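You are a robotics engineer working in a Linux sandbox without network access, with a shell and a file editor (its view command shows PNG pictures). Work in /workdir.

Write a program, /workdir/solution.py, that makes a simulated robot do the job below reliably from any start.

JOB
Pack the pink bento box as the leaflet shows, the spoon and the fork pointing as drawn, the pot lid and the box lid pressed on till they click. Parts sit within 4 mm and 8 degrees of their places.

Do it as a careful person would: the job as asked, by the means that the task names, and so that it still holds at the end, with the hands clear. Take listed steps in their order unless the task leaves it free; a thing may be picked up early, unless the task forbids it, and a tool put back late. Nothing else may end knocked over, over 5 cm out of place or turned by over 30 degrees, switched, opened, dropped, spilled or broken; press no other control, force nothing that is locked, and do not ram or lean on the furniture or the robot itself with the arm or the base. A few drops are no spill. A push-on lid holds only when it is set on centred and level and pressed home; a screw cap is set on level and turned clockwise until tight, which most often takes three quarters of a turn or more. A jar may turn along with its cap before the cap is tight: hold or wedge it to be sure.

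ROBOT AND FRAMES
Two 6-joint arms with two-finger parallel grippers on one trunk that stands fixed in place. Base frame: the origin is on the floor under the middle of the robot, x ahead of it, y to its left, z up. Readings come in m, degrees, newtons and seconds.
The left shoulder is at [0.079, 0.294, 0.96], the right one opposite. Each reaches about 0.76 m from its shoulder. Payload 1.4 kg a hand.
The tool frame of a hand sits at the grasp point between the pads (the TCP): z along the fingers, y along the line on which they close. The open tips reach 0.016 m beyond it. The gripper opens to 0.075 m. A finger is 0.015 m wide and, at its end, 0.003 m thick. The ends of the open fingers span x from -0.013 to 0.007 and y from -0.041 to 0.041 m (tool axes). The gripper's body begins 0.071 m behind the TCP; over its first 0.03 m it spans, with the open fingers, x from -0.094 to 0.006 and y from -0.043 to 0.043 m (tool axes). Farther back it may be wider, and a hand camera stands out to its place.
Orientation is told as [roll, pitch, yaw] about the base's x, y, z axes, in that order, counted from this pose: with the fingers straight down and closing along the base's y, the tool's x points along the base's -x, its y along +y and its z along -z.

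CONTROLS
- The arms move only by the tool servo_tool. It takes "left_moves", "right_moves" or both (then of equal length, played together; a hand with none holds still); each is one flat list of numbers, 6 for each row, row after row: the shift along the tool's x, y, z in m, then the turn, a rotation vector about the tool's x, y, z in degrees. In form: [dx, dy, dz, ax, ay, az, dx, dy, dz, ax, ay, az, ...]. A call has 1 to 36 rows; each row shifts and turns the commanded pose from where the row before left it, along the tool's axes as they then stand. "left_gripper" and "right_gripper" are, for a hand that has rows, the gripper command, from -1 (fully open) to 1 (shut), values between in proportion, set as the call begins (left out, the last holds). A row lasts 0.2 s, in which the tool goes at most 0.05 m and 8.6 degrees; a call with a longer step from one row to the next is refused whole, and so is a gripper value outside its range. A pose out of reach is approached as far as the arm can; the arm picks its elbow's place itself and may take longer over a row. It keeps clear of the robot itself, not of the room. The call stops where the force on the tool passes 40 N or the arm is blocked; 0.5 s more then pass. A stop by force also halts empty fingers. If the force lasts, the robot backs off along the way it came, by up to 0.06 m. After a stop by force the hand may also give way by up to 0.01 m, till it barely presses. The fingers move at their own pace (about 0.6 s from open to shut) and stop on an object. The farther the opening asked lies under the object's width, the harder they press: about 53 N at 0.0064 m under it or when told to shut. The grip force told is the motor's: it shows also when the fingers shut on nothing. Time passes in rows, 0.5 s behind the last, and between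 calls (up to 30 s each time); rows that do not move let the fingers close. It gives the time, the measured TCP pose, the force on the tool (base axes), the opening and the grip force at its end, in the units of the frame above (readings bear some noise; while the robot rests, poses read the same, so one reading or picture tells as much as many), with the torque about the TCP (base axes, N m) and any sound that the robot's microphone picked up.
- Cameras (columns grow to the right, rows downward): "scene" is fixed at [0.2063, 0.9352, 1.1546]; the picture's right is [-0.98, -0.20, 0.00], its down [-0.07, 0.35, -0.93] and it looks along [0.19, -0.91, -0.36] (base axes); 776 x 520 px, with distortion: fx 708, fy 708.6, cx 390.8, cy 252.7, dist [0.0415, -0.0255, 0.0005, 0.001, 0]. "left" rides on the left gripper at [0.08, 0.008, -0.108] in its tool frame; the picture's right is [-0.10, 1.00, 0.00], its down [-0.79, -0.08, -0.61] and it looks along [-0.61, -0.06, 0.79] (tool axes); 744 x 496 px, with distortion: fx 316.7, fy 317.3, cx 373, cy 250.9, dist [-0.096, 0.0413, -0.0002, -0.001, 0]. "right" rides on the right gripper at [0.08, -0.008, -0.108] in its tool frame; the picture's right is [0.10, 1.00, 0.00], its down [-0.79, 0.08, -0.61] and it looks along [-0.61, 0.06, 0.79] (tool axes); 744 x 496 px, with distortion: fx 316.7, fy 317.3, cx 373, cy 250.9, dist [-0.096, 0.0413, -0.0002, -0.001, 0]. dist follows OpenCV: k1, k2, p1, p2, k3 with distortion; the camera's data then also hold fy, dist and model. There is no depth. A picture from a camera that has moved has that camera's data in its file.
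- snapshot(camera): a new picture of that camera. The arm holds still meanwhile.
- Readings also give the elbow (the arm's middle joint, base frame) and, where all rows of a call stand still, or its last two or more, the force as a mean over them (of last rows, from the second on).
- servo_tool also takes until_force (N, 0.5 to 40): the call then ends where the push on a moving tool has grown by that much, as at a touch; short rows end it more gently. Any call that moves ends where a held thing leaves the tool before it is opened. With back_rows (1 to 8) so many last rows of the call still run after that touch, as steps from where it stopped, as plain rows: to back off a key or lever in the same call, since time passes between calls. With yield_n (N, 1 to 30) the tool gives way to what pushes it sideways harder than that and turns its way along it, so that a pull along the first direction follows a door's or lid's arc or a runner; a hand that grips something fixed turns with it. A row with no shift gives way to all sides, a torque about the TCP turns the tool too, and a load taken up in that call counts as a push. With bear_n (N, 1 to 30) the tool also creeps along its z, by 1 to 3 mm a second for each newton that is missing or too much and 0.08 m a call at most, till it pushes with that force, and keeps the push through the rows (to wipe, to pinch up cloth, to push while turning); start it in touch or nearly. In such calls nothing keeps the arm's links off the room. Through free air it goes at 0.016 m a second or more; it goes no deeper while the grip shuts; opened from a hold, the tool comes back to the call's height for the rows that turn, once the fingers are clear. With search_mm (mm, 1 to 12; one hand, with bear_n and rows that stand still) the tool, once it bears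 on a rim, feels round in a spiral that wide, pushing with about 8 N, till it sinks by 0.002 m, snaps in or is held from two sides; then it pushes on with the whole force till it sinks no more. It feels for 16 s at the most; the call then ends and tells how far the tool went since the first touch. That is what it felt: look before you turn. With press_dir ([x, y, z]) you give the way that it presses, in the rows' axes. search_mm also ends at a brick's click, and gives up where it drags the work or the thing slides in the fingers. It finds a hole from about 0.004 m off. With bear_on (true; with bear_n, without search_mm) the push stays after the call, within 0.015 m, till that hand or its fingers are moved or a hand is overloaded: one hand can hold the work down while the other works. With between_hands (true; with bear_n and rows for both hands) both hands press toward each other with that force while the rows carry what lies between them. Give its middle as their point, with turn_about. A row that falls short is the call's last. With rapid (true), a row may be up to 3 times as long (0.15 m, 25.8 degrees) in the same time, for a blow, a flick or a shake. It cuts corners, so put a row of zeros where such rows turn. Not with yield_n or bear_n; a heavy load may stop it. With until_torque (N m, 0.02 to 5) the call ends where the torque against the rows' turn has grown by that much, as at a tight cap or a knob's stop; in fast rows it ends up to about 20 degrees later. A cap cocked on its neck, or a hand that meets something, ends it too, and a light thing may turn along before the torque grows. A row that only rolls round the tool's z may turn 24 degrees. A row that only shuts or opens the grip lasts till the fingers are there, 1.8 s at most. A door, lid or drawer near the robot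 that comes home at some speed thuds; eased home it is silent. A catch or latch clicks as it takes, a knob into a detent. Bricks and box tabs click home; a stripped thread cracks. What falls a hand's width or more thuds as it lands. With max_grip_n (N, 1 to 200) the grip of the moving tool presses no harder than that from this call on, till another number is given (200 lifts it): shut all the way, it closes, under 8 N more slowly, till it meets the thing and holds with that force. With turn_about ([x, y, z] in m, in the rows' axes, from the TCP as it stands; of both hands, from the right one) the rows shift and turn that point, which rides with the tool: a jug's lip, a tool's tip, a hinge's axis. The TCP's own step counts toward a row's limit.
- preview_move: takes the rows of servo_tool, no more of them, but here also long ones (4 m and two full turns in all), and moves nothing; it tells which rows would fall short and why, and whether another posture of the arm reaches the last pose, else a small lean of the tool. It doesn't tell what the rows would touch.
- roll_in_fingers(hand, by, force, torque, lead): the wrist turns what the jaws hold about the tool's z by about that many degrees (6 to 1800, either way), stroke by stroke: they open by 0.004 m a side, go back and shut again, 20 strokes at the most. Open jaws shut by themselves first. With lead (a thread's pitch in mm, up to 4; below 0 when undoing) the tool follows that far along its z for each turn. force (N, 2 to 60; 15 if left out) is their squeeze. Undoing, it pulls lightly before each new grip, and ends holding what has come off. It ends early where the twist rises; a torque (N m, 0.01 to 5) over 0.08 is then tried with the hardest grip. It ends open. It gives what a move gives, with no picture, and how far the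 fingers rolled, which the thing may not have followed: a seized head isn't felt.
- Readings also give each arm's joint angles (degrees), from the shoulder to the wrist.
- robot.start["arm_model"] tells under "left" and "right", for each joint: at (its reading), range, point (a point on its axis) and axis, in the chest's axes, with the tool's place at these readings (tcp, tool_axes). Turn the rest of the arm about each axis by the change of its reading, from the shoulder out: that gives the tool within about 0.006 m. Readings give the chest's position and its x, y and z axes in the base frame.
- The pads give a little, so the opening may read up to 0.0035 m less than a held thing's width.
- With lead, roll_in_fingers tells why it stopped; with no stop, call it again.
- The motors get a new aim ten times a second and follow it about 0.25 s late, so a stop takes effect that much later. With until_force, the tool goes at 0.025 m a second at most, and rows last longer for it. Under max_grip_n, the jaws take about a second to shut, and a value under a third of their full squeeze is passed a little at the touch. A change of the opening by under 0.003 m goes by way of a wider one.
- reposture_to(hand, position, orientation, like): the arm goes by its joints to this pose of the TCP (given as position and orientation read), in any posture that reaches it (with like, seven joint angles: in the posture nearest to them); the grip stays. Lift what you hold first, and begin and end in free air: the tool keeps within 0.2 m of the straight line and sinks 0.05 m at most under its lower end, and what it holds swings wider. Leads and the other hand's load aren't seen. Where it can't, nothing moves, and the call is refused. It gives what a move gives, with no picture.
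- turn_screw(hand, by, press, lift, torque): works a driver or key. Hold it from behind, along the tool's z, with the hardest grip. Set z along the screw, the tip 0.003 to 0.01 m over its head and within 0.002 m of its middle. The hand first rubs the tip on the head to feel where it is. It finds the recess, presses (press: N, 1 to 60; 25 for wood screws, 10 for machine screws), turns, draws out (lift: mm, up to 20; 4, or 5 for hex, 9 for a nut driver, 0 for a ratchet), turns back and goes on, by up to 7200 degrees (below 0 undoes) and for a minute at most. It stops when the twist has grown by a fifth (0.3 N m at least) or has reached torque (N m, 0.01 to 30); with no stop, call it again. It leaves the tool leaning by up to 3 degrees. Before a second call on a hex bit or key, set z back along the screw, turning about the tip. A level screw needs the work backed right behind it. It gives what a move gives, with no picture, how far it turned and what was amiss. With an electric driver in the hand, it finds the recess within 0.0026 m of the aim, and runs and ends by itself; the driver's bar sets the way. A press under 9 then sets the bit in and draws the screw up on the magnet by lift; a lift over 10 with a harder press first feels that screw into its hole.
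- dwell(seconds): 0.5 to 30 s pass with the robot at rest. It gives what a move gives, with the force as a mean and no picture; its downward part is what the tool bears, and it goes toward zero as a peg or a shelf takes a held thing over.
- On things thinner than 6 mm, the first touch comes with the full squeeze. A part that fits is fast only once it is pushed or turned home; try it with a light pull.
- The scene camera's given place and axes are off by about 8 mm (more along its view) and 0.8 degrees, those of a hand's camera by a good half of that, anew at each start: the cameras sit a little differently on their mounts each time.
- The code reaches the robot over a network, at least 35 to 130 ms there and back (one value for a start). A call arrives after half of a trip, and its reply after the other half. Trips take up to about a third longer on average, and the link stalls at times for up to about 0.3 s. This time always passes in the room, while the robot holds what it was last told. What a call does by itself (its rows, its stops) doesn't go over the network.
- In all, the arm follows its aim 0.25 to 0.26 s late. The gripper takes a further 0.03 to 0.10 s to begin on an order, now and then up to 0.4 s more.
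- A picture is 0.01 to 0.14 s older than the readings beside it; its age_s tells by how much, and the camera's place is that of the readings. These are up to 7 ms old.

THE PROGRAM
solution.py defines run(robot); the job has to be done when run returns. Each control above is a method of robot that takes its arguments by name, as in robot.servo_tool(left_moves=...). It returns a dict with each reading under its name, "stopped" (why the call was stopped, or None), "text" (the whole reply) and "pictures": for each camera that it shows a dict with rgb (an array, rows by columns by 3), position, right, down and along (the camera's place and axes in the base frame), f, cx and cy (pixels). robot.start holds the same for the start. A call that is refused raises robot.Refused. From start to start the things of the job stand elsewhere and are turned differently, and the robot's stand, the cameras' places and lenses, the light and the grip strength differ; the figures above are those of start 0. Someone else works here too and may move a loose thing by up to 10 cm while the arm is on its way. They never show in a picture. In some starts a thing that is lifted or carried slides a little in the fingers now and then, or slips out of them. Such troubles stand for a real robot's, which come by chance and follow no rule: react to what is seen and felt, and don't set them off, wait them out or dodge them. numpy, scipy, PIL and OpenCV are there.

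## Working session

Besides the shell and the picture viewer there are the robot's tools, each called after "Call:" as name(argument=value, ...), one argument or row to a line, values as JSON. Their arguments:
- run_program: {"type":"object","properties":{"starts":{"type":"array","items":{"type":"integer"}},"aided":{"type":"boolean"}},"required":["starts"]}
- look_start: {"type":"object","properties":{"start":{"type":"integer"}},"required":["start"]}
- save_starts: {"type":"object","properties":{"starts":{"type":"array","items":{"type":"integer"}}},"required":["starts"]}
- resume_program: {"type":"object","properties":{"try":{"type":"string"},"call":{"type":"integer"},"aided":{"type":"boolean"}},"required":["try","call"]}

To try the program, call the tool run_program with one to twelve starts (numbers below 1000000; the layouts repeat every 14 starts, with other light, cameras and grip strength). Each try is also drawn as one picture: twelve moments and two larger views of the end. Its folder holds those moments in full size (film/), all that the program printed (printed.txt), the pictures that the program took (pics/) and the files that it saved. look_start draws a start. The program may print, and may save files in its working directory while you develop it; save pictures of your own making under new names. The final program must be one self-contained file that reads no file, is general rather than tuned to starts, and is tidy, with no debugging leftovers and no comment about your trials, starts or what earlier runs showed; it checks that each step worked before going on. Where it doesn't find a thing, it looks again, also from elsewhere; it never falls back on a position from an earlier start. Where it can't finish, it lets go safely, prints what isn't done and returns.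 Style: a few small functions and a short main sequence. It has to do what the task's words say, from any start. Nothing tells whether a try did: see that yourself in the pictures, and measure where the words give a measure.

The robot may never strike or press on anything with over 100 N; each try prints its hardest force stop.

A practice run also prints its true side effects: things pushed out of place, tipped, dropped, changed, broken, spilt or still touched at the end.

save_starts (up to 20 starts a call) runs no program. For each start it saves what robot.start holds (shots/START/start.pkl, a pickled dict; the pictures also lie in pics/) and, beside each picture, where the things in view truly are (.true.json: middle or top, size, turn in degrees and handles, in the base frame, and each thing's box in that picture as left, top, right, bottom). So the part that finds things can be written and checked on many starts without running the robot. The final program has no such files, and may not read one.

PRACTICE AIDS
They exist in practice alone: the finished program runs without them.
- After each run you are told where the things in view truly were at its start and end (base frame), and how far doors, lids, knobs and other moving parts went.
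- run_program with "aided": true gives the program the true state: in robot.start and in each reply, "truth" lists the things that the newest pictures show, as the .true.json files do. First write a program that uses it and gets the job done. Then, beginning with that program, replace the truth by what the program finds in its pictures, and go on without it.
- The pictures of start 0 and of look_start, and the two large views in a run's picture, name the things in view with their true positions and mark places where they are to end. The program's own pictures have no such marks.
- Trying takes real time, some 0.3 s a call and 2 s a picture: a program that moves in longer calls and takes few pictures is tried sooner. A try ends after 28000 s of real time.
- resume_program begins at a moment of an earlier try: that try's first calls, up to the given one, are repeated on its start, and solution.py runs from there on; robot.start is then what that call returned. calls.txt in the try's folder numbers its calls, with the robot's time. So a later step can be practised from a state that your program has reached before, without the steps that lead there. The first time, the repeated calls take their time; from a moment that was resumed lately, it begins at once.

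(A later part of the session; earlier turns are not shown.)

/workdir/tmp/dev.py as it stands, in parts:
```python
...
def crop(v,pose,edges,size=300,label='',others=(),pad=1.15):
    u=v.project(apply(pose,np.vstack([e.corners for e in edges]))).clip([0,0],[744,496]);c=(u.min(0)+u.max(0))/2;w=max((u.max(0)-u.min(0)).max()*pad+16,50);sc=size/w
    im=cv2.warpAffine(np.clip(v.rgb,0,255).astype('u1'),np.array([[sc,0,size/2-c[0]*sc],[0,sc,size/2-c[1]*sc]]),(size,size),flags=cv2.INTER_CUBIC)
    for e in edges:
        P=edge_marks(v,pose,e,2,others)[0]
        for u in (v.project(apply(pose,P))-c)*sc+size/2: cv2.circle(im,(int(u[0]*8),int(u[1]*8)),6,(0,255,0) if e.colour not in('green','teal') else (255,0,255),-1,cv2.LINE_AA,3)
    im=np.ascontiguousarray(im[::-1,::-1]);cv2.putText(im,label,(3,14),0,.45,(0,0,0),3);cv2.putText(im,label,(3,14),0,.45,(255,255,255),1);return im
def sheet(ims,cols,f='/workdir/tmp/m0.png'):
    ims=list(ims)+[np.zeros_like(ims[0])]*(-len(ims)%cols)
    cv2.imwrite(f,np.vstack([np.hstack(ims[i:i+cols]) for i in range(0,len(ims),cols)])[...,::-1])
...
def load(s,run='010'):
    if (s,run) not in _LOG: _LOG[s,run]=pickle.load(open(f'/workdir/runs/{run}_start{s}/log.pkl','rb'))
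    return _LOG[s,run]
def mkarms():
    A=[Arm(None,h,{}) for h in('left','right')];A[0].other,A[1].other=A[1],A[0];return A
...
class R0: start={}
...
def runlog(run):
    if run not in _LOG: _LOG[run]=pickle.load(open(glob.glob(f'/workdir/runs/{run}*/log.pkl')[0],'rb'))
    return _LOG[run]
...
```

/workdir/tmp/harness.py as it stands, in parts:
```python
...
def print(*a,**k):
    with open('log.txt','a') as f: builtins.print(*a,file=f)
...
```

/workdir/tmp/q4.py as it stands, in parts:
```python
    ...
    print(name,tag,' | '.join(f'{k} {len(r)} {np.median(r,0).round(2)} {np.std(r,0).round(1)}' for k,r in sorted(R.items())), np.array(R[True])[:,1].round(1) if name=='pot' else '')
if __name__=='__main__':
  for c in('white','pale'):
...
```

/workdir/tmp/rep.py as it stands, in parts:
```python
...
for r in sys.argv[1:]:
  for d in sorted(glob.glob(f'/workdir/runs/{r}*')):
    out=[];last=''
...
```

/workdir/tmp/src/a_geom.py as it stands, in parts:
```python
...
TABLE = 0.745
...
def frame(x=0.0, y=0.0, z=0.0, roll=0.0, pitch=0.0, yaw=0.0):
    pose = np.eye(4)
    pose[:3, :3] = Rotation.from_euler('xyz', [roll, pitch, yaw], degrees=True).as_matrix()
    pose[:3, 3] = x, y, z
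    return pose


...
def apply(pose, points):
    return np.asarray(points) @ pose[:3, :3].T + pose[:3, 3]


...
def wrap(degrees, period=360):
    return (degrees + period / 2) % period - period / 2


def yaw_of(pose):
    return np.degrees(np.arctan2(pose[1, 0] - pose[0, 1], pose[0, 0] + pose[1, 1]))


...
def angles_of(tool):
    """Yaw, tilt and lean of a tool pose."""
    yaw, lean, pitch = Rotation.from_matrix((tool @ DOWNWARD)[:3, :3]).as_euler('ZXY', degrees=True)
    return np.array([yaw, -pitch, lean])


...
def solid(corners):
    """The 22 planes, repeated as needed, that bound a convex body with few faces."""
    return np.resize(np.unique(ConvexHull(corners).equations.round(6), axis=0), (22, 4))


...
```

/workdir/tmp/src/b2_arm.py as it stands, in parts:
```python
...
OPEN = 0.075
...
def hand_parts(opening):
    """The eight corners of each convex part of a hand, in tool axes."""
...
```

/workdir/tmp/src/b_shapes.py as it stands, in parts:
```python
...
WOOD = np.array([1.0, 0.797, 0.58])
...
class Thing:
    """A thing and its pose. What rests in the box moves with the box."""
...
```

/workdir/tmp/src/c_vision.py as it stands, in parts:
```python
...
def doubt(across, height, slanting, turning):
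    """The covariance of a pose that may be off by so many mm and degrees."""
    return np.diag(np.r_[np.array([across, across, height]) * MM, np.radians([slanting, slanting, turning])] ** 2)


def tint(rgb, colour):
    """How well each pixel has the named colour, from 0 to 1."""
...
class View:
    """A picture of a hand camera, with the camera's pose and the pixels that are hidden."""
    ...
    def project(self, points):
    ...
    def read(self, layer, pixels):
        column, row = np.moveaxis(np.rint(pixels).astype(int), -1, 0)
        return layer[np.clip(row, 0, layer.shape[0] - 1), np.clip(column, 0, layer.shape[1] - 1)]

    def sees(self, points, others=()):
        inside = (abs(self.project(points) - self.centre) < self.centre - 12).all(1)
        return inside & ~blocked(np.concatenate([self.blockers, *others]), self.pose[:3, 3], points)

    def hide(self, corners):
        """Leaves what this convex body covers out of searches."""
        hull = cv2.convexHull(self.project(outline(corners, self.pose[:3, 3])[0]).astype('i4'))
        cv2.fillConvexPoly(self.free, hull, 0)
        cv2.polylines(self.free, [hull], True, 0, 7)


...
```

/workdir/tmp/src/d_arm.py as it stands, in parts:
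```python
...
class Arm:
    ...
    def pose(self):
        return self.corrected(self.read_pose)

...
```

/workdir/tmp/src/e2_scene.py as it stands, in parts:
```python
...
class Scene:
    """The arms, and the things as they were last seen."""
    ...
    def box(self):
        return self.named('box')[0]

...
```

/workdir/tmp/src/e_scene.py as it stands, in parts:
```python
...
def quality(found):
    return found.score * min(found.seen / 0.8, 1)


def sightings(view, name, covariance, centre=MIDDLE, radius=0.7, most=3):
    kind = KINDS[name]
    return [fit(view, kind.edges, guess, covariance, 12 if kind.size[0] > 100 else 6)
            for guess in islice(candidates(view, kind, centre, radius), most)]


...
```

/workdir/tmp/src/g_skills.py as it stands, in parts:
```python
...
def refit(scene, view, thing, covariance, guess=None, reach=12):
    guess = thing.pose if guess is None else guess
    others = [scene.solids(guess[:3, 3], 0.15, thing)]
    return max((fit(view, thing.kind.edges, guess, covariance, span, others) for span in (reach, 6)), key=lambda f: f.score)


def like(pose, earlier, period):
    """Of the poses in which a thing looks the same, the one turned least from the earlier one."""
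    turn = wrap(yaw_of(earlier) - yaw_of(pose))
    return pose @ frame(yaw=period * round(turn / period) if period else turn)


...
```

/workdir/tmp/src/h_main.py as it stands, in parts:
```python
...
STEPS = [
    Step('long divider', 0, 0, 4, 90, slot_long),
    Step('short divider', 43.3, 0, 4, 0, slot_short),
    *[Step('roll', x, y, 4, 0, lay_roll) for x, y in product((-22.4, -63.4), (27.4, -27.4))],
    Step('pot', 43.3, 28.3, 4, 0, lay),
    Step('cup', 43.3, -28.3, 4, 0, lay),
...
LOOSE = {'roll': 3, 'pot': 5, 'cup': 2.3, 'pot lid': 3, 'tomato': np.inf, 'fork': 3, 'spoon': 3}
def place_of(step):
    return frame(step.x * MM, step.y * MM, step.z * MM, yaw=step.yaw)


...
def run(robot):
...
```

Call:
run_program(
  starts=[70,71,72,73,74,75,76],
)

```text
start 70: the program ran to its end; ended at 894 s after 566 calls; force stops 0; side effects: none; picture: runs/032_start70/film.png
truly, at the start (base frame, m): pink bento box middle [0.475, -0.067, 0.774], turned 86.0 degrees; long white divider middle [0.444, 0.418, 0.763], turned -107.0 degrees; short teal divider middle [0.586, 0.117, 0.767], turned -90.0 degrees; rice roll middle [0.534, 0.285, 0.763], turned -167.0 degrees; rice roll middle [0.342, 0.009, 0.759], turned -5.0 degrees; rice roll middle [0.458, 0.294, 0.763], turned 10.0 degrees; rice roll middle [0.364, 0.384, 0.759], turned -59.0 degrees; yellow fluted cup middle [0.601, -0.126, 0.756], turned 22.0 degrees; cherry tomato middle [0.506, 0.129, 0.761], turned -4.0 degrees; white sauce pot middle [0.638, 0.232, 0.755], turned 172.0 degrees; cream cutlery deck middle [0.398, -0.317, 0.757], turned -90.0 degrees; blue baby spoon middle [0.344, -0.1, 0.751], turned -99.0 degrees; orange baby fork middle [0.544, -0.443, 0.755],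 turned -180.0 degrees; green pot lid middle [0.628, -0.002, 0.753], turned 130.0 degrees; teal bento lid middle [0.544, -0.317, 0.762], turned -90.0 degrees; blue tray middle [0.471, 0.185, 0.752], turned -90.0 degrees
truly, at the end (base frame, m): pink bento box middle [0.422, -0.054, 0.774], turned -179.0 degrees; long white divider middle [0.422, -0.053, 0.767], turned 91.0 degrees; short teal divider middle [0.378, -0.053, 0.767], turned 1.0 degrees; rice roll middle [0.486, -0.083, 0.763], turned 114.0 degrees; rice roll middle [0.444, -0.08, 0.763], turned 114.0 degrees; rice roll middle [0.442, -0.026, 0.763], turned 20.0 degrees; rice roll middle [0.483, -0.027, 0.763], turned -118.0 degrees; yellow fluted cup middle [0.377, -0.027, 0.76], turned 95.0 degrees; cherry tomato middle [0.377, -0.026, 0.764], turned -54.0 degrees; white sauce pot middle [0.379, -0.082, 0.759], turned 81.0 degrees; cream cutlery deck middle [0.423, -0.053, 0.793], turned 1.0 degrees; blue baby spoon middle [0.421, -0.082, 0.795], turned -179.0 degrees; orange baby fork middle [0.421, -0.023, 0.795], turned -179.0 degrees; green pot lid middle [0.379, -0.082, 0.772], turned 52.0 degrees; teal bento lid middle [0.422, -0.054, 0.809], turned 1.0 degrees; yellow tray middle [0.471, -0.345, 0.751], turned -90.0 degrees
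Trying again: the cup is not where it was.
The box is packed and closed.

start 71: the program ran to its end; ended at 847 s after 571 calls; force stops 0; side effects: none; picture: runs/032_start71/film.png
truly, at the start (base frame, m): pink bento box middle [0.521, 0.071, 0.774], turned 38.0 degrees; long white divider middle [0.69, 0.357, 0.763], turned 66.0 degrees; short teal divider middle [0.586, 0.267, 0.767], turned -90.0 degrees; rice roll middle [0.545, 0.242, 0.763], turned -152.0 degrees; rice roll middle [0.3, 0.285, 0.759], turned 70.0 degrees; rice roll middle [0.346, 0.041, 0.759], turned 158.0 degrees; rice roll middle [0.543, 0.309, 0.763], turned -65.0 degrees; yellow fluted cup middle [0.466, 0.558, 0.756], turned 155.0 degrees; cherry tomato middle [0.446, 0.331, 0.761], turned 104.0 degrees; white sauce pot middle [0.3, 0.354, 0.755], turned 171.0 degrees; cream cutlery deck middle [0.404, -0.16, 0.757], turned -87.0 degrees; blue baby spoon middle [0.409, -0.286, 0.755], turned -177.0 degrees; orange baby fork middle [0.555, -0.279, 0.755], turned -177.0 degrees; green pot lid middle [0.38, 0.558, 0.753], turned -22.0 degrees; teal bento lid middle [0.55, -0.153, 0.762], turned -87.0 degrees; yellow tray middle [0.478, -0.184, 0.751], turned -87.0 degrees
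truly, at the end (base frame, m): pink bento box middle [0.401, 0.041, 0.774], turned -178.0 degrees; cream cutlery deck middle [0.401, 0.041, 0.793], turned -178.0 degrees; blue baby spoon middle [0.4, 0.012, 0.795], turned -178.0 degrees; orange baby fork middle [0.399, 0.07, 0.795], turned -178.0 degrees; teal bento lid middle [0.401, 0.041, 0.809], turned -178.0 degrees; blue tray middle [0.471, 0.335, 0.752], turned -90.0 degrees; yellow tray middle [0.478, -0.184, 0.751], turned -87.0 degrees
Trying again: the spoon does not slip in.
The box is packed and closed.

start 72: the program ran to its end; ended at 869 s after 536 calls; force stops 0; side effects: none; picture: runs/032_start72/film.png
truly, at the start (base frame, m): pink bento box middle [0.394, -0.086, 0.774], turned 58.0 degrees; long white divider middle [0.683, 0.183, 0.763], turned -6.0 degrees; short teal divider middle [0.586, 0.117, 0.767], turned -90.0 degrees; rice roll middle [0.445, 0.185, 0.763], turned 93.0 degrees; rice roll middle [0.59, 0.027, 0.759], turned 161.0 degrees; rice roll middle [0.492, 0.278, 0.763], turned -136.0 degrees; rice roll middle [0.593, -0.076, 0.759], turned 50.0 degrees; yellow fluted cup middle [0.467, 0.413, 0.756], turned 68.0 degrees; cherry tomato middle [0.545, 0.112, 0.761], turned -19.0 degrees; white sauce pot middle [0.373, 0.373, 0.755], turned 74.0 degrees; cream cutlery deck middle [0.398, -0.317, 0.757], turned -90.0 degrees; blue baby spoon middle [0.398, -0.443, 0.755], turned -180.0 degrees; orange baby fork middle [0.544, -0.443, 0.755], turned -180.0 degrees; green pot lid middle [0.697, 0.252, 0.753], turned -46.0 degrees; teal bento lid middle [0.544, -0.317, 0.762], turned -90.0 degrees; yellow tray middle [0.471, -0.345, 0.751],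 turned -90.0 degrees
truly, at the end (base frame, m): pink bento box middle [0.415, -0.065, 0.774], turned -179.0 degrees; long white divider middle [0.416, -0.065, 0.767], turned -89.0 degrees; short teal divider middle [0.371, -0.066, 0.767], turned 0.0 degrees; rice roll middle [0.479, -0.089, 0.763], turned 80.0 degrees; rice roll middle [0.437, -0.037, 0.763], turned -141.0 degrees; rice roll middle [0.479, -0.037, 0.763], turned -115.0 degrees; rice roll middle [0.436, -0.094, 0.763], turned -10.0 degrees; yellow fluted cup middle [0.372, -0.038, 0.76], turned -32.0 degrees; cherry tomato middle [0.369, -0.038, 0.764], turned -78.0 degrees; white sauce pot middle [0.371, -0.095, 0.759], turned -86.0 degrees; cream cutlery deck middle [0.416, -0.065, 0.793], turned 1.0 degrees; blue baby spoon middle [0.417, -0.094, 0.795], turned -179.0 degrees; orange baby fork middle [0.413, -0.035, 0.795], turned -179.0 degrees; green pot lid middle [0.371, -0.095, 0.772], turned -127.0 degrees; teal bento lid middle [0.415, -0.065, 0.809], turned 1.0 degrees; yellow tray middle [0.471, -0.345, 0.751], turned -90.0 degrees
The box is packed and closed.

start 73: the program ran to its end; ended at 992 s after 655 calls; force stops 0; side effects: none; picture: runs/032_start73/film.png
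truly, at the start (base frame, m): pink bento box middle [0.501, -0.09, 0.774], turned 147.0 degrees; long white divider middle [0.669, 0.192, 0.763], turned -99.0 degrees; short teal divider middle [0.586, 0.117, 0.767], turned -90.0 degrees; rice roll middle [0.506, 0.292, 0.763], turned -135.0 degrees; rice roll middle [0.568, 0.394, 0.759], turned 82.0 degrees; rice roll middle [0.506, 0.161, 0.763], turned 174.0 degrees; rice roll middle [0.322, 0.362, 0.759], turned 5.0 degrees; yellow fluted cup middle [0.534, 0.088, 0.76], turned -55.0 degrees; cherry tomato middle [0.341, -0.141, 0.757], turned 115.0 degrees; white sauce pot middle [0.495, 0.371, 0.755], turned -154.0 degrees; cream cutlery deck middle [0.398, -0.317, 0.757], turned -90.0 degrees; blue baby spoon middle [0.398, -0.443, 0.755], turned -180.0 degrees; orange baby fork middle [0.634, -0.481, 0.751], turned -159.0 degrees; green pot lid middle [0.405, 0.364, 0.753], turned -154.0 degrees; teal bento lid middle [0.544, -0.317, 0.762], turned -90.0 degrees; blue tray middle [0.471, 0.185, 0.752], turned -90.0 degrees
truly, at the end (base frame, m): pink bento box middle [0.408, -0.052, 0.774], turned -177.0 degrees; long white divider middle [0.409, -0.052, 0.767], turned -87.0 degrees; short teal divider middle [0.365, -0.054, 0.767], turned 2.0 degrees; rice roll middle [0.428, -0.024, 0.763], turned -123.0 degrees; rice roll middle [0.472, -0.02, 0.763], turned 103.0 degrees; rice roll middle [0.431, -0.079, 0.763], turned 158.0 degrees; rice roll middle [0.47, -0.075, 0.763], turned 44.0 degrees; yellow fluted cup middle [0.365, -0.027, 0.76], turned -24.0 degrees; cherry tomato middle [0.363, -0.026, 0.764], turned 146.0 degrees; white sauce pot middle [0.367, -0.081, 0.759], turned 118.0 degrees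; cream cutlery deck middle [0.409, -0.052, 0.793], turned 3.0 degrees; orange baby fork middle [0.408, -0.022, 0.795], turned -177.0 degrees; green pot lid middle [0.367, -0.081, 0.772], turned 138.0 degrees; teal bento lid middle [0.408, -0.052, 0.809], turned 3.0 degrees; yellow tray middle [0.471, -0.345, 0.751], turned -90.0 degrees; blue tray middle [0.471, 0.185, 0.752], turned -90.0 degrees
Trying again: the roll is not where it was.
The box is packed and closed.

start 74: the program ran to its end; ended at 978 s after 633 calls; force stops 0; side effects: none; picture: runs/032_start74/film.png
truly, at the start (base frame, m): pink bento box middle [0.507, 0.064, 0.774], turned 86.0 degrees; long white divider middle [0.698, 0.408, 0.763], turned -83.0 degrees; short teal divider middle [0.586, 0.267, 0.767], turned -90.0 degrees; rice roll middle [0.42, 0.51, 0.759], turned 172.0 degrees; rice roll middle [0.365, 0.265, 0.763], turned -80.0 degrees; rice roll middle [0.353, 0.037, 0.759], turned 92.0 degrees; rice roll middle [0.53, 0.412, 0.763], turned 179.0 degrees; yellow fluted cup middle [0.395, 0.112, 0.756], turned -31.0 degrees; cherry tomato middle [0.617, 0.085, 0.757], turned 1.0 degrees; white sauce pot middle [0.317, 0.513, 0.755], turned -177.0 degrees; cream cutlery deck middle [0.398, -0.167, 0.757], turned -90.0 degrees; blue baby spoon middle [0.398, -0.293, 0.755], turned -180.0 degrees; orange baby fork middle [0.582, -0.347, 0.751], turned -10.0 degrees; green pot lid middle [0.474, 0.4, 0.757], turned -77.0 degrees; teal bento lid middle [0.544, -0.167, 0.762], turned -90.0 degrees; yellow tray middle [0.471, -0.195, 0.751], turned -90.0 degrees
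truly, at the end (base frame, m): pink bento box middle [0.406, 0.043, 0.774], turned -177.0 degrees; cream cutlery deck middle [0.407, 0.043, 0.793], turned -178.0 degrees; blue baby spoon middle [0.405, 0.013, 0.795], turned -177.0 degrees; orange baby fork middle [0.406, 0.073, 0.795], turned -178.0 degrees; teal bento lid middle [0.406, 0.043, 0.809], turned -177.0 degrees; blue tray middle [0.472, 0.335, 0.752], turned -90.0 degrees; yellow tray middle [0.471, -0.195, 0.751], turned -90.0 degrees
The box is packed and closed.

start 75: the program ran to its end; ended at 1021 s after 630 calls; force stops 0; side effects: none; picture: runs/032_start75/film.png
truly, at the start (base frame, m): pink bento box middle [0.577, -0.098, 0.774], turned 85.0 degrees; long white divider middle [0.473, 0.227, 0.767], turned 98.0 degrees; short teal divider middle [0.636, 0.117, 0.767], turned -90.0 degrees; rice roll middle [0.417, -0.123, 0.759], turned -88.0 degrees; rice roll middle [0.55, 0.379, 0.759], turned -174.0 degrees; rice roll middle [0.538, 0.192, 0.763], turned 104.0 degrees; rice roll middle [0.401, 0.279, 0.763], turned -15.0 degrees; yellow fluted cup middle [0.697, 0.175, 0.756], turned -135.0 degrees; cherry tomato middle [0.72, 0.257, 0.757], turned -133.0 degrees; white sauce pot middle [0.344, 0.075, 0.755], turned 170.0 degrees; cream cutlery deck middle [0.448, -0.317, 0.757], turned -90.0 degrees; blue baby spoon middle [0.448, -0.443, 0.755], turned -180.0 degrees; orange baby fork middle [0.594, -0.443, 0.755], turned -180.0 degrees; green pot lid middle [0.501, 0.071, 0.758], turned -69.0 degrees; teal bento lid middle [0.594, -0.317, 0.762], turned -90.0 degrees; yellow tray middle [0.521, -0.345, 0.751], turned -90.0 degrees
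truly, at the end (base frame, m): pink bento box middle [0.439, -0.053, 0.774], turned -177.0 degrees; cream cutlery deck middle [0.439, -0.053, 0.793], turned 3.0 degrees; blue baby spoon middle [0.44, -0.083, 0.795], turned -177.0 degrees; orange baby fork middle [0.436, -0.024, 0.795], turned -177.0 degrees; teal bento lid middle [0.439, -0.053, 0.809], turned 3.0 degrees; yellow tray middle [0.521, -0.345, 0.751], turned -90.0 degrees; blue tray middle [0.521, 0.181, 0.752], turned -83.0 degrees
Trying again: the cup is not where it was.
Trying again: the cup is not where it was.
Trying again: the cup is not where it was.
Trying again: the cup is not where it was.
The box is packed and closed.

start 76: the program ran to its end; ended at 861 s after 549 calls; force stops 0; side effects: none; picture: runs/032_start76/film.png
truly, at the start (base frame, m): pink bento box middle [0.529, -0.064, 0.774], turned -157.0 degrees; long white divider middle [0.52, 0.375, 0.763], turned -155.0 degrees; short teal divider middle [0.586, 0.117, 0.767], turned -90.0 degrees; rice roll middle [0.436, 0.076, 0.763], turned 140.0 degrees; rice roll middle [0.365, -0.161, 0.759], turned 64.0 degrees; rice roll middle [0.35, 0.197, 0.763], turned 83.0 degrees; rice roll middle [0.525, 0.129, 0.763], turned 26.0 degrees; yellow fluted cup middle [0.334, 0.391, 0.756], turned 135.0 degrees; cherry tomato middle [0.593, 0.234, 0.761], turned 26.0 degrees; white sauce pot middle [0.667, 0.187, 0.755], turned 16.0 degrees; cream cutlery deck middle [0.398, -0.317, 0.757], turned -90.0 degrees; blue baby spoon middle [0.345, -0.486, 0.751], turned 2.0 degrees; orange baby fork middle [0.534, -0.497, 0.751], turned 179.0 degrees; green pot lid middle [0.426, 0.37, 0.753], turned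 -2.0 degrees; teal bento lid middle [0.544, -0.317, 0.762], turned -90.0 degrees; yellow tray middle [0.471, -0.345, 0.751], turned -90.0 degrees
truly, at the end (base frame, m): pink bento box middle [0.405, -0.051, 0.774], turned -179.0 degrees; long white divider middle [0.406, -0.051, 0.767], turned 91.0 degrees; short teal divider middle [0.362, -0.052, 0.767], turned 1.0 degrees; rice roll middle [0.427, -0.024, 0.763], turned 69.0 degrees; rice roll middle [0.425, -0.078, 0.763], turned -31.0 degrees; rice roll middle [0.468, -0.022, 0.763], turned 24.0 degrees; rice roll middle [0.47, -0.077, 0.763], turned 16.0 degrees; yellow fluted cup middle [0.362, -0.024, 0.76], turned 46.0 degrees; cherry tomato middle [0.361, -0.024, 0.764], turned -34.0 degrees; white sauce pot middle [0.362, -0.08, 0.759], turned -67.0 degrees; cream cutlery deck middle [0.405, -0.05, 0.793], turned 1.0 degrees; blue baby spoon middle [0.403, -0.08, 0.795], turned -179.0 degrees; orange baby fork middle [0.405, -0.019, 0.795], turned -179.0 degrees; green pot lid middle [0.362, -0.08, 0.772], turned -88.0 degrees; teal bento lid middle [0.405, -0.051, 0.809], turned -179.0 degrees; yellow tray middle [0.471, -0.345, 0.751], turned -90.0 degrees
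Trying again: the pot lid is not where it was.
Trying again: the lid slipped out.
The box is packed and closed.
```

View /workdir/runs/032_start75/film.png

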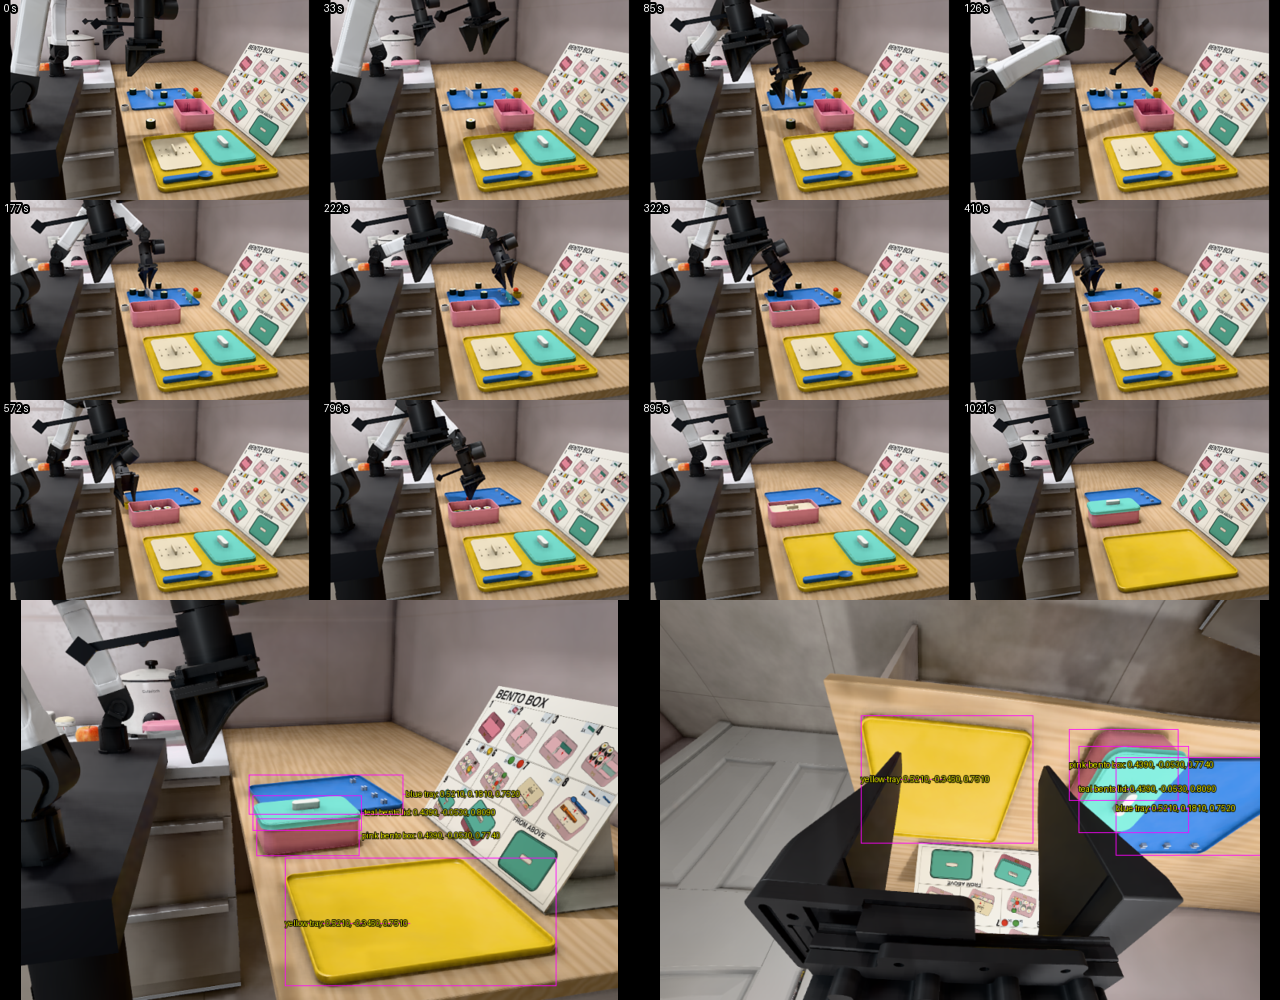

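```bash
cd /workdir/runs/032_start75; ls . film; ls pics | tail -4; cat pics/$(ls pics | grep json | tail -1); cat printed.txt
```

```text
.:
calls.txt
film
film.png
pics
printed.txt
solution.py

film:
00_0s.png
01_33s.png
02_85s.png
03_126s.png
04_177s.png
05_222s.png
06_322s.png
07_410s.png
08_572s.png
09_796s.png
10_895s.png
11_1021s.png
666_right.json
666_right.png
681_right.json
681_right.png
{"position": [0.3283, -0.1314, 0.9726], "right": [-0.6497, 0.7602, -0.0077], "down": [0.5214, 0.4529, 0.7232], "along": [0.5534, 0.4658, -0.6906], "f": 316.7, "cx": 373.0, "cy": 250.9, "fy": 317.3, "dist": [-0.096, 0.0413, -0.0002, -0.001, 0], "model": "radial", "age_s": 0.047}Trying again: the cup is not where it was.
Trying again: the cup is not where it was.
Trying again: the cup is not where it was.
Trying again: the cup is not where it was.
The box is packed and closed.
```

```bash
cd /workdir/tmp; export OMP_NUM_THREADS=1 OPENBLAS_NUM_THREADS=1; cat > verify.py <<'E'
from dev import *
import json,os
def pics(run):
    d=glob.glob(f'/workdir/runs/{run}*')[0];out=[]
    for f in sorted(glob.glob(d+'/pics/*.json'),key=lambda f:int(os.path.basename(f).split('_')[0])):
        if 'true' in f: continue
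        j=json.load(open(f));j['file']=f[:-4]+'png';j['n']=int(os.path.basename(f).split('_')[0]);j['cam']=f[:-5].split('_')[-1]
        if j['n']: out.append(j)
    return out
def mkview(j,gains=1):
    j=dict(j,rgb=cv2.imread(j['file'])[...,::-1]);P=frame(*j['position']);P[:3,:3]=Rotation.from_matrix(np.c_[j['right'],j['down'],j['along']]).as_matrix()
    A=mkarms();a=[x for x in A if x.name==j['cam']][0];v=View(j,P,gains);tool=P@inv(a.mount)
    parts=[apply(tool,p) for p in hand_parts(OPEN)];parts=[p for p in parts if apply(inv(P),p)[:,2].min()>.01]
    v.blockers=np.array([solid(p) for p in parts])
    for p in parts: v.hide(p)
    return v,tool
def gains_of(js,cam):
    v,_=mkview([j for j in js if j['cam']==cam][0]);side=1 if cam=='left' else -1
    table=np.array(list(product(np.arange(.33,.7,.005),np.arange(-.3,.55,.005)*side,[TABLE])))
    c=v.read(v.rgb,v.project(table[v.sees(table)]));c=c[tint(c[None],'wood')[0]>.5];g=WOOD/np.median(c/c[:,:1],0);return g/g.max()
def contact(run,a,b,cols=5,scale=.4):
    ims=[]
    for j in pics(run):
        if a<=j['n']<=b:
            im=np.ascontiguousarray(cv2.resize(cv2.imread(j['file']),None,fx=scale,fy=scale,interpolation=cv2.INTER_AREA)[::-1,::-1,::-1]);cv2.putText(im,f"{j['n']}{j['cam'][0]}",(4,16),0,.55,(255,255,255),2);ims.append(im)
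    sheet(ims,cols)
def measure(run):
    js=pics(run);G={c:gains_of(js,c) for c in('left','right')};res={};ims={}
    for j in js[::-1]:
        if abs(j['position'][2]-.978)>.022: continue
        v,tool=mkview(j,G[j['cam']])
        if abs(angles_of(tool)[1]-5)>4.5: continue
        F=sightings(v,'box',doubt(20,15,4,8),np.r_[tool[:2,3],TABLE],.12,2)
        if not F: continue
        f=max(F,key=quality)
        if quality(f)<.5: continue
        sc=Scene(R0);box=Thing('box',like(f.pose,frame(yaw=180),180));sc.things=[box];box.pose=refit(sc,v,box,doubt(3,3,1,1),reach=6).pose
        def ev(steps):
            sc.things=[box]+[Thing(s.name,box.pose@place_of(s)) for s in steps];out=[]
            for s,t in zip(steps,sc.things[1:]):
                f=refit(sc,v,t,doubt(4 if s.name in LOOSE else 1,.2,.2,2));m=inv(box.pose)@f.pose
                out.append((s.name,f.score,f.seen,(m-place_of(s))[:2,3]*1e3,wrap(yaw_of(m)-s.yaw,t.kind.period or 1e-9)))
            return out
        if 'top' not in res:
            o=ev(STEPS[10:13])
            if min(x[1] for x in o[1:])>.4: res['top']=(j['n'],o[1:]);ims['top']=crop(v,box.pose,box.kind.edges[1:2],330,f'{run[-2:]} {j["n"]}',pad=1.0)
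            continue
        o=ev(STEPS[:10])
        if o[9][1]>.35 and o[8][1]>.4:
            res['in']=(j['n'],o[2:6]+o[7:]);ims['in']=crop(v,box.pose,box.kind.edges[1:2],330,f'{run[-2:]} {j["n"]}',pad=1.0);break
    print(run,' | '.join(f"{n}: "+' '.join(f"{x[0].replace(' ','')} {norm(x[3]):.1f}"+(f'/{x[4]:.0f}°' if k=='top' else '')+('' if x[1]>.4 else f'?{x[1]:.2f}') for x in o) for k,(n,o) in res.items()),flush=True)
    return [ims.get(k,np.zeros((330,330,3),'u1')) for k in('in','top')]
if __name__=='__main__':
    ims=[]
    for r in sys.argv[1:]:
        for d in sorted(glob.glob(f'/workdir/runs/{r}*')): ims+=measure(d.split('/')[-1])
    sheet(ims,4)
E
time python verify.py 032
```

```text
032_start70 
032_start71 
032_start72 
032_start73 
032_start74 
032_start75 
032_start76 
real	0m44.921s
user	0m42.160s
sys	0m0.785s
```

```bash
cd /workdir/tmp; export OMP_NUM_THREADS=1 OPENBLAS_NUM_THREADS=1; python - <<'E'
from verify import *
js=pics('032_start75');G={c:gains_of(js,c) for c in('left','right')};print(G)
for j in js[-22:]:
    v,tool=mkview(j,G[j['cam']]);F=sightings(v,'box',doubt(20,15,4,8),np.r_[tool[:2,3],TABLE],.12,2)
    print(j['n'],j['position'],angles_of(tool).round(),[(round(f.score,2),round(f.seen,2)) for f in F])
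E
```

```text
{'left': array([1.  , 0.94, 0.88]), 'right': array([1.  , 0.97, 0.94])}
567 [0.4315, -0.1989, 0.8521] [-88.  20.   2.] []
574 [0.3238, -0.188, 0.9254] [ 5. 23. -0.] []
576 [0.3131, -0.0639, 0.9221] [ 5. 22.  1.] []
589 [0.3301, -0.1276, 0.9727] [35.  9.  0.] []
593 [0.3415, 0.0306, 0.9801] [-43.   7.   2.] []
597 [0.4684, -0.4611, 0.8853] [ 2. 28. -1.] []
601 [0.4661, -0.4609, 0.8363] [ 2. 28. -2.] []
608 [0.3047, -0.0336, 0.8993] [ 5. 27.  1.] []
611 [0.3071, -0.0346, 0.8921] [ 5. 26.  0.] []
615 [0.3054, -0.037, 0.8691] [ 5. 28.  1.] []
622 [0.3266, -0.1292, 0.9715] [35.  9.  0.] []
624 [0.3255, -0.4637, 0.8944] [ 2. 23. -2.] []
629 [0.3256, -0.4619, 0.8404] [ 2. 24. -1.] []
636 [0.3169, -0.1002, 0.9101] [ 6. 22.  2.] []
639 [0.3183, -0.0987, 0.8929] [ 5. 23.  2.] []
643 [0.3184, -0.0982, 0.8758] [ 5. 23.  2.] []
650 [0.3287, -0.1311, 0.9721] [35.  9.  0.] []
652 [0.5664, -0.1957, 0.9141] [-87.  20.  10.] []
656 [0.5696, -0.199, 0.8554] [-88.  21.   9.] []
664 [0.3247, -0.1961, 0.9356] [ 5. 23.  1.] []
666 [0.3151, -0.0766, 0.9359] [ 7. 23.  4.] []
681 [0.3283, -0.1314, 0.9726] [35.  9.  0.] []
```

```bash
cd /workdir; ls; cmp solution.py tmp/final_v1.py && echo same; cat tmp/verify.py
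```

```text
pics
runs
shots
solution.py
start0
tmp
same
from dev import *
import json,os
def pics(run):
    d=glob.glob(f'/workdir/runs/{run}*')[0];out=[]
    for f in sorted(glob.glob(d+'/pics/*.json'),key=lambda f:int(os.path.basename(f).split('_')[0])):
        if 'true' in f: continue
        j=json.load(open(f));j['file']=f[:-4]+'png';j['n']=int(os.path.basename(f).split('_')[0]);j['cam']=f[:-5].split('_')[-1]
        if j['n']: out.append(j)
    return out
def mkview(j,gains=1):
    j=dict(j,rgb=cv2.imread(j['file'])[...,::-1]);P=frame(*j['position']);P[:3,:3]=Rotation.from_matrix(np.c_[j['right'],j['down'],j['along']]).as_matrix()
    A=mkarms();a=[x for x in A if x.name==j['cam']][0];v=View(j,P,gains);tool=P@inv(a.mount)
    parts=[apply(tool,p) for p in hand_parts(OPEN)];parts=[p for p in parts if apply(inv(P),p)[:,2].min()>.01]
    v.blockers=np.array([solid(p) for p in parts])
    for p in parts: v.hide(p)
    return v,tool
def gains_of(js,cam):
    v,_=mkview([j for j in js if j['cam']==cam][0]);side=1 if cam=='left' else -1
    table=np.array(list(product(np.arange(.33,.7,.005),np.arange(-.3,.55,.005)*side,[TABLE])))
    c=v.read(v.rgb,v.project(table[v.sees(table)]));c=c[tint(c[None],'wood')[0]>.5];g=WOOD/np.median(c/c[:,:1],0);return g/g.max()
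def contact(run,a,b,cols=5,scale=.4):
    ims=[]
    for j in pics(run):
        if a<=j['n']<=b:
            im=np.ascontiguousarray(cv2.resize(cv2.imread(j['file']),None,fx=scale,fy=scale,interpolation=cv2.INTER_AREA)[::-1,::-1,::-1]);cv2.putText(im,f"{j['n']}{j['cam'][0]}",(4,16),0,.55,(255,255,255),2);ims.append(im)
    sheet(ims,cols)
def measure(run):
    js=pics(run);G={c:gains_of(js,c) for c in('left','right')};res={};ims={}
    for j in js[::-1]:
        if abs(j['position'][2]-.978)>.022: continue
        v,tool=mkview(j,G[j['cam']])
        if abs(angles_of(tool)[1]-5)>4.5: continue
        F=sightings(v,'box',doubt(20,15,4,8),np.r_[tool[:2,3],TABLE],.12,2)
        if not F: continue
        f=max(F,key=quality)
        if quality(f)<.5: continue
        sc=Scene(R0);box=Thing('box',like(f.pose,frame(yaw=180),180));sc.things=[box];box.pose=refit(sc,v,box,doubt(3,3,1,1),reach=6).pose
        def ev(steps):
            sc.things=[box]+[Thing(s.name,box.pose@place_of(s)) for s in steps];out=[]
            for s,t in zip(steps,sc.things[1:]):
                f=refit(sc,v,t,doubt(4 if s.name in LOOSE else 1,.2,.2,2));m=inv(box.pose)@f.pose
                out.append((s.name,f.score,f.seen,(m-place_of(s))[:2,3]*1e3,wrap(yaw_of(m)-s.yaw,t.kind.period or 1e-9)))
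            return out
        if 'top' not in res:
            o=ev(STEPS[10:13])
            if min(x[1] for x in o[1:])>.4: res['top']=(j['n'],o[1:]);ims['top']=crop(v,box.pose,box.kind.edges[1:2],330,f'{run[-2:]} {j["n"]}',pad=1.0)
            continue
        o=ev(STEPS[:10])
        if o[9][1]>.35 and o[8][1]>.4:
            res['in']=(j['n'],o[2:6]+o[7:]);ims['in']=crop(v,box.pose,box.kind.edges[1:2],330,f'{run[-2:]} {j["n"]}',pad=1.0);break
    print(run,' | '.join(f"{n}: "+' '.join(f"{x[0].replace(' ','')} {norm(x[3]):.1f}"+(f'/{x[4]:.0f}°' if k=='top' else '')+('' if x[1]>.4 else f'?{x[1]:.2f}') for x in o) for k,(n,o) in res.items()),flush=True)
    return [ims.get(k,np.zeros((330,330,3),'u1')) for k in('in','top')]
if __name__=='__main__':
    ims=[]
    for r in sys.argv[1:]:
        for d in sorted(glob.glob(f'/workdir/runs/{r}*')): ims+=measure(d.split('/')[-1])
    sheet(ims,4)
```

```bash
cd /workdir; ls tries 2>/dev/null | tail -20; ls -d */ ; ls */032_start75 | head -30
```

```text
pics/
runs/
shots/
start0/
tmp/
calls.txt
film
film.png
pics
printed.txt
solution.py
```

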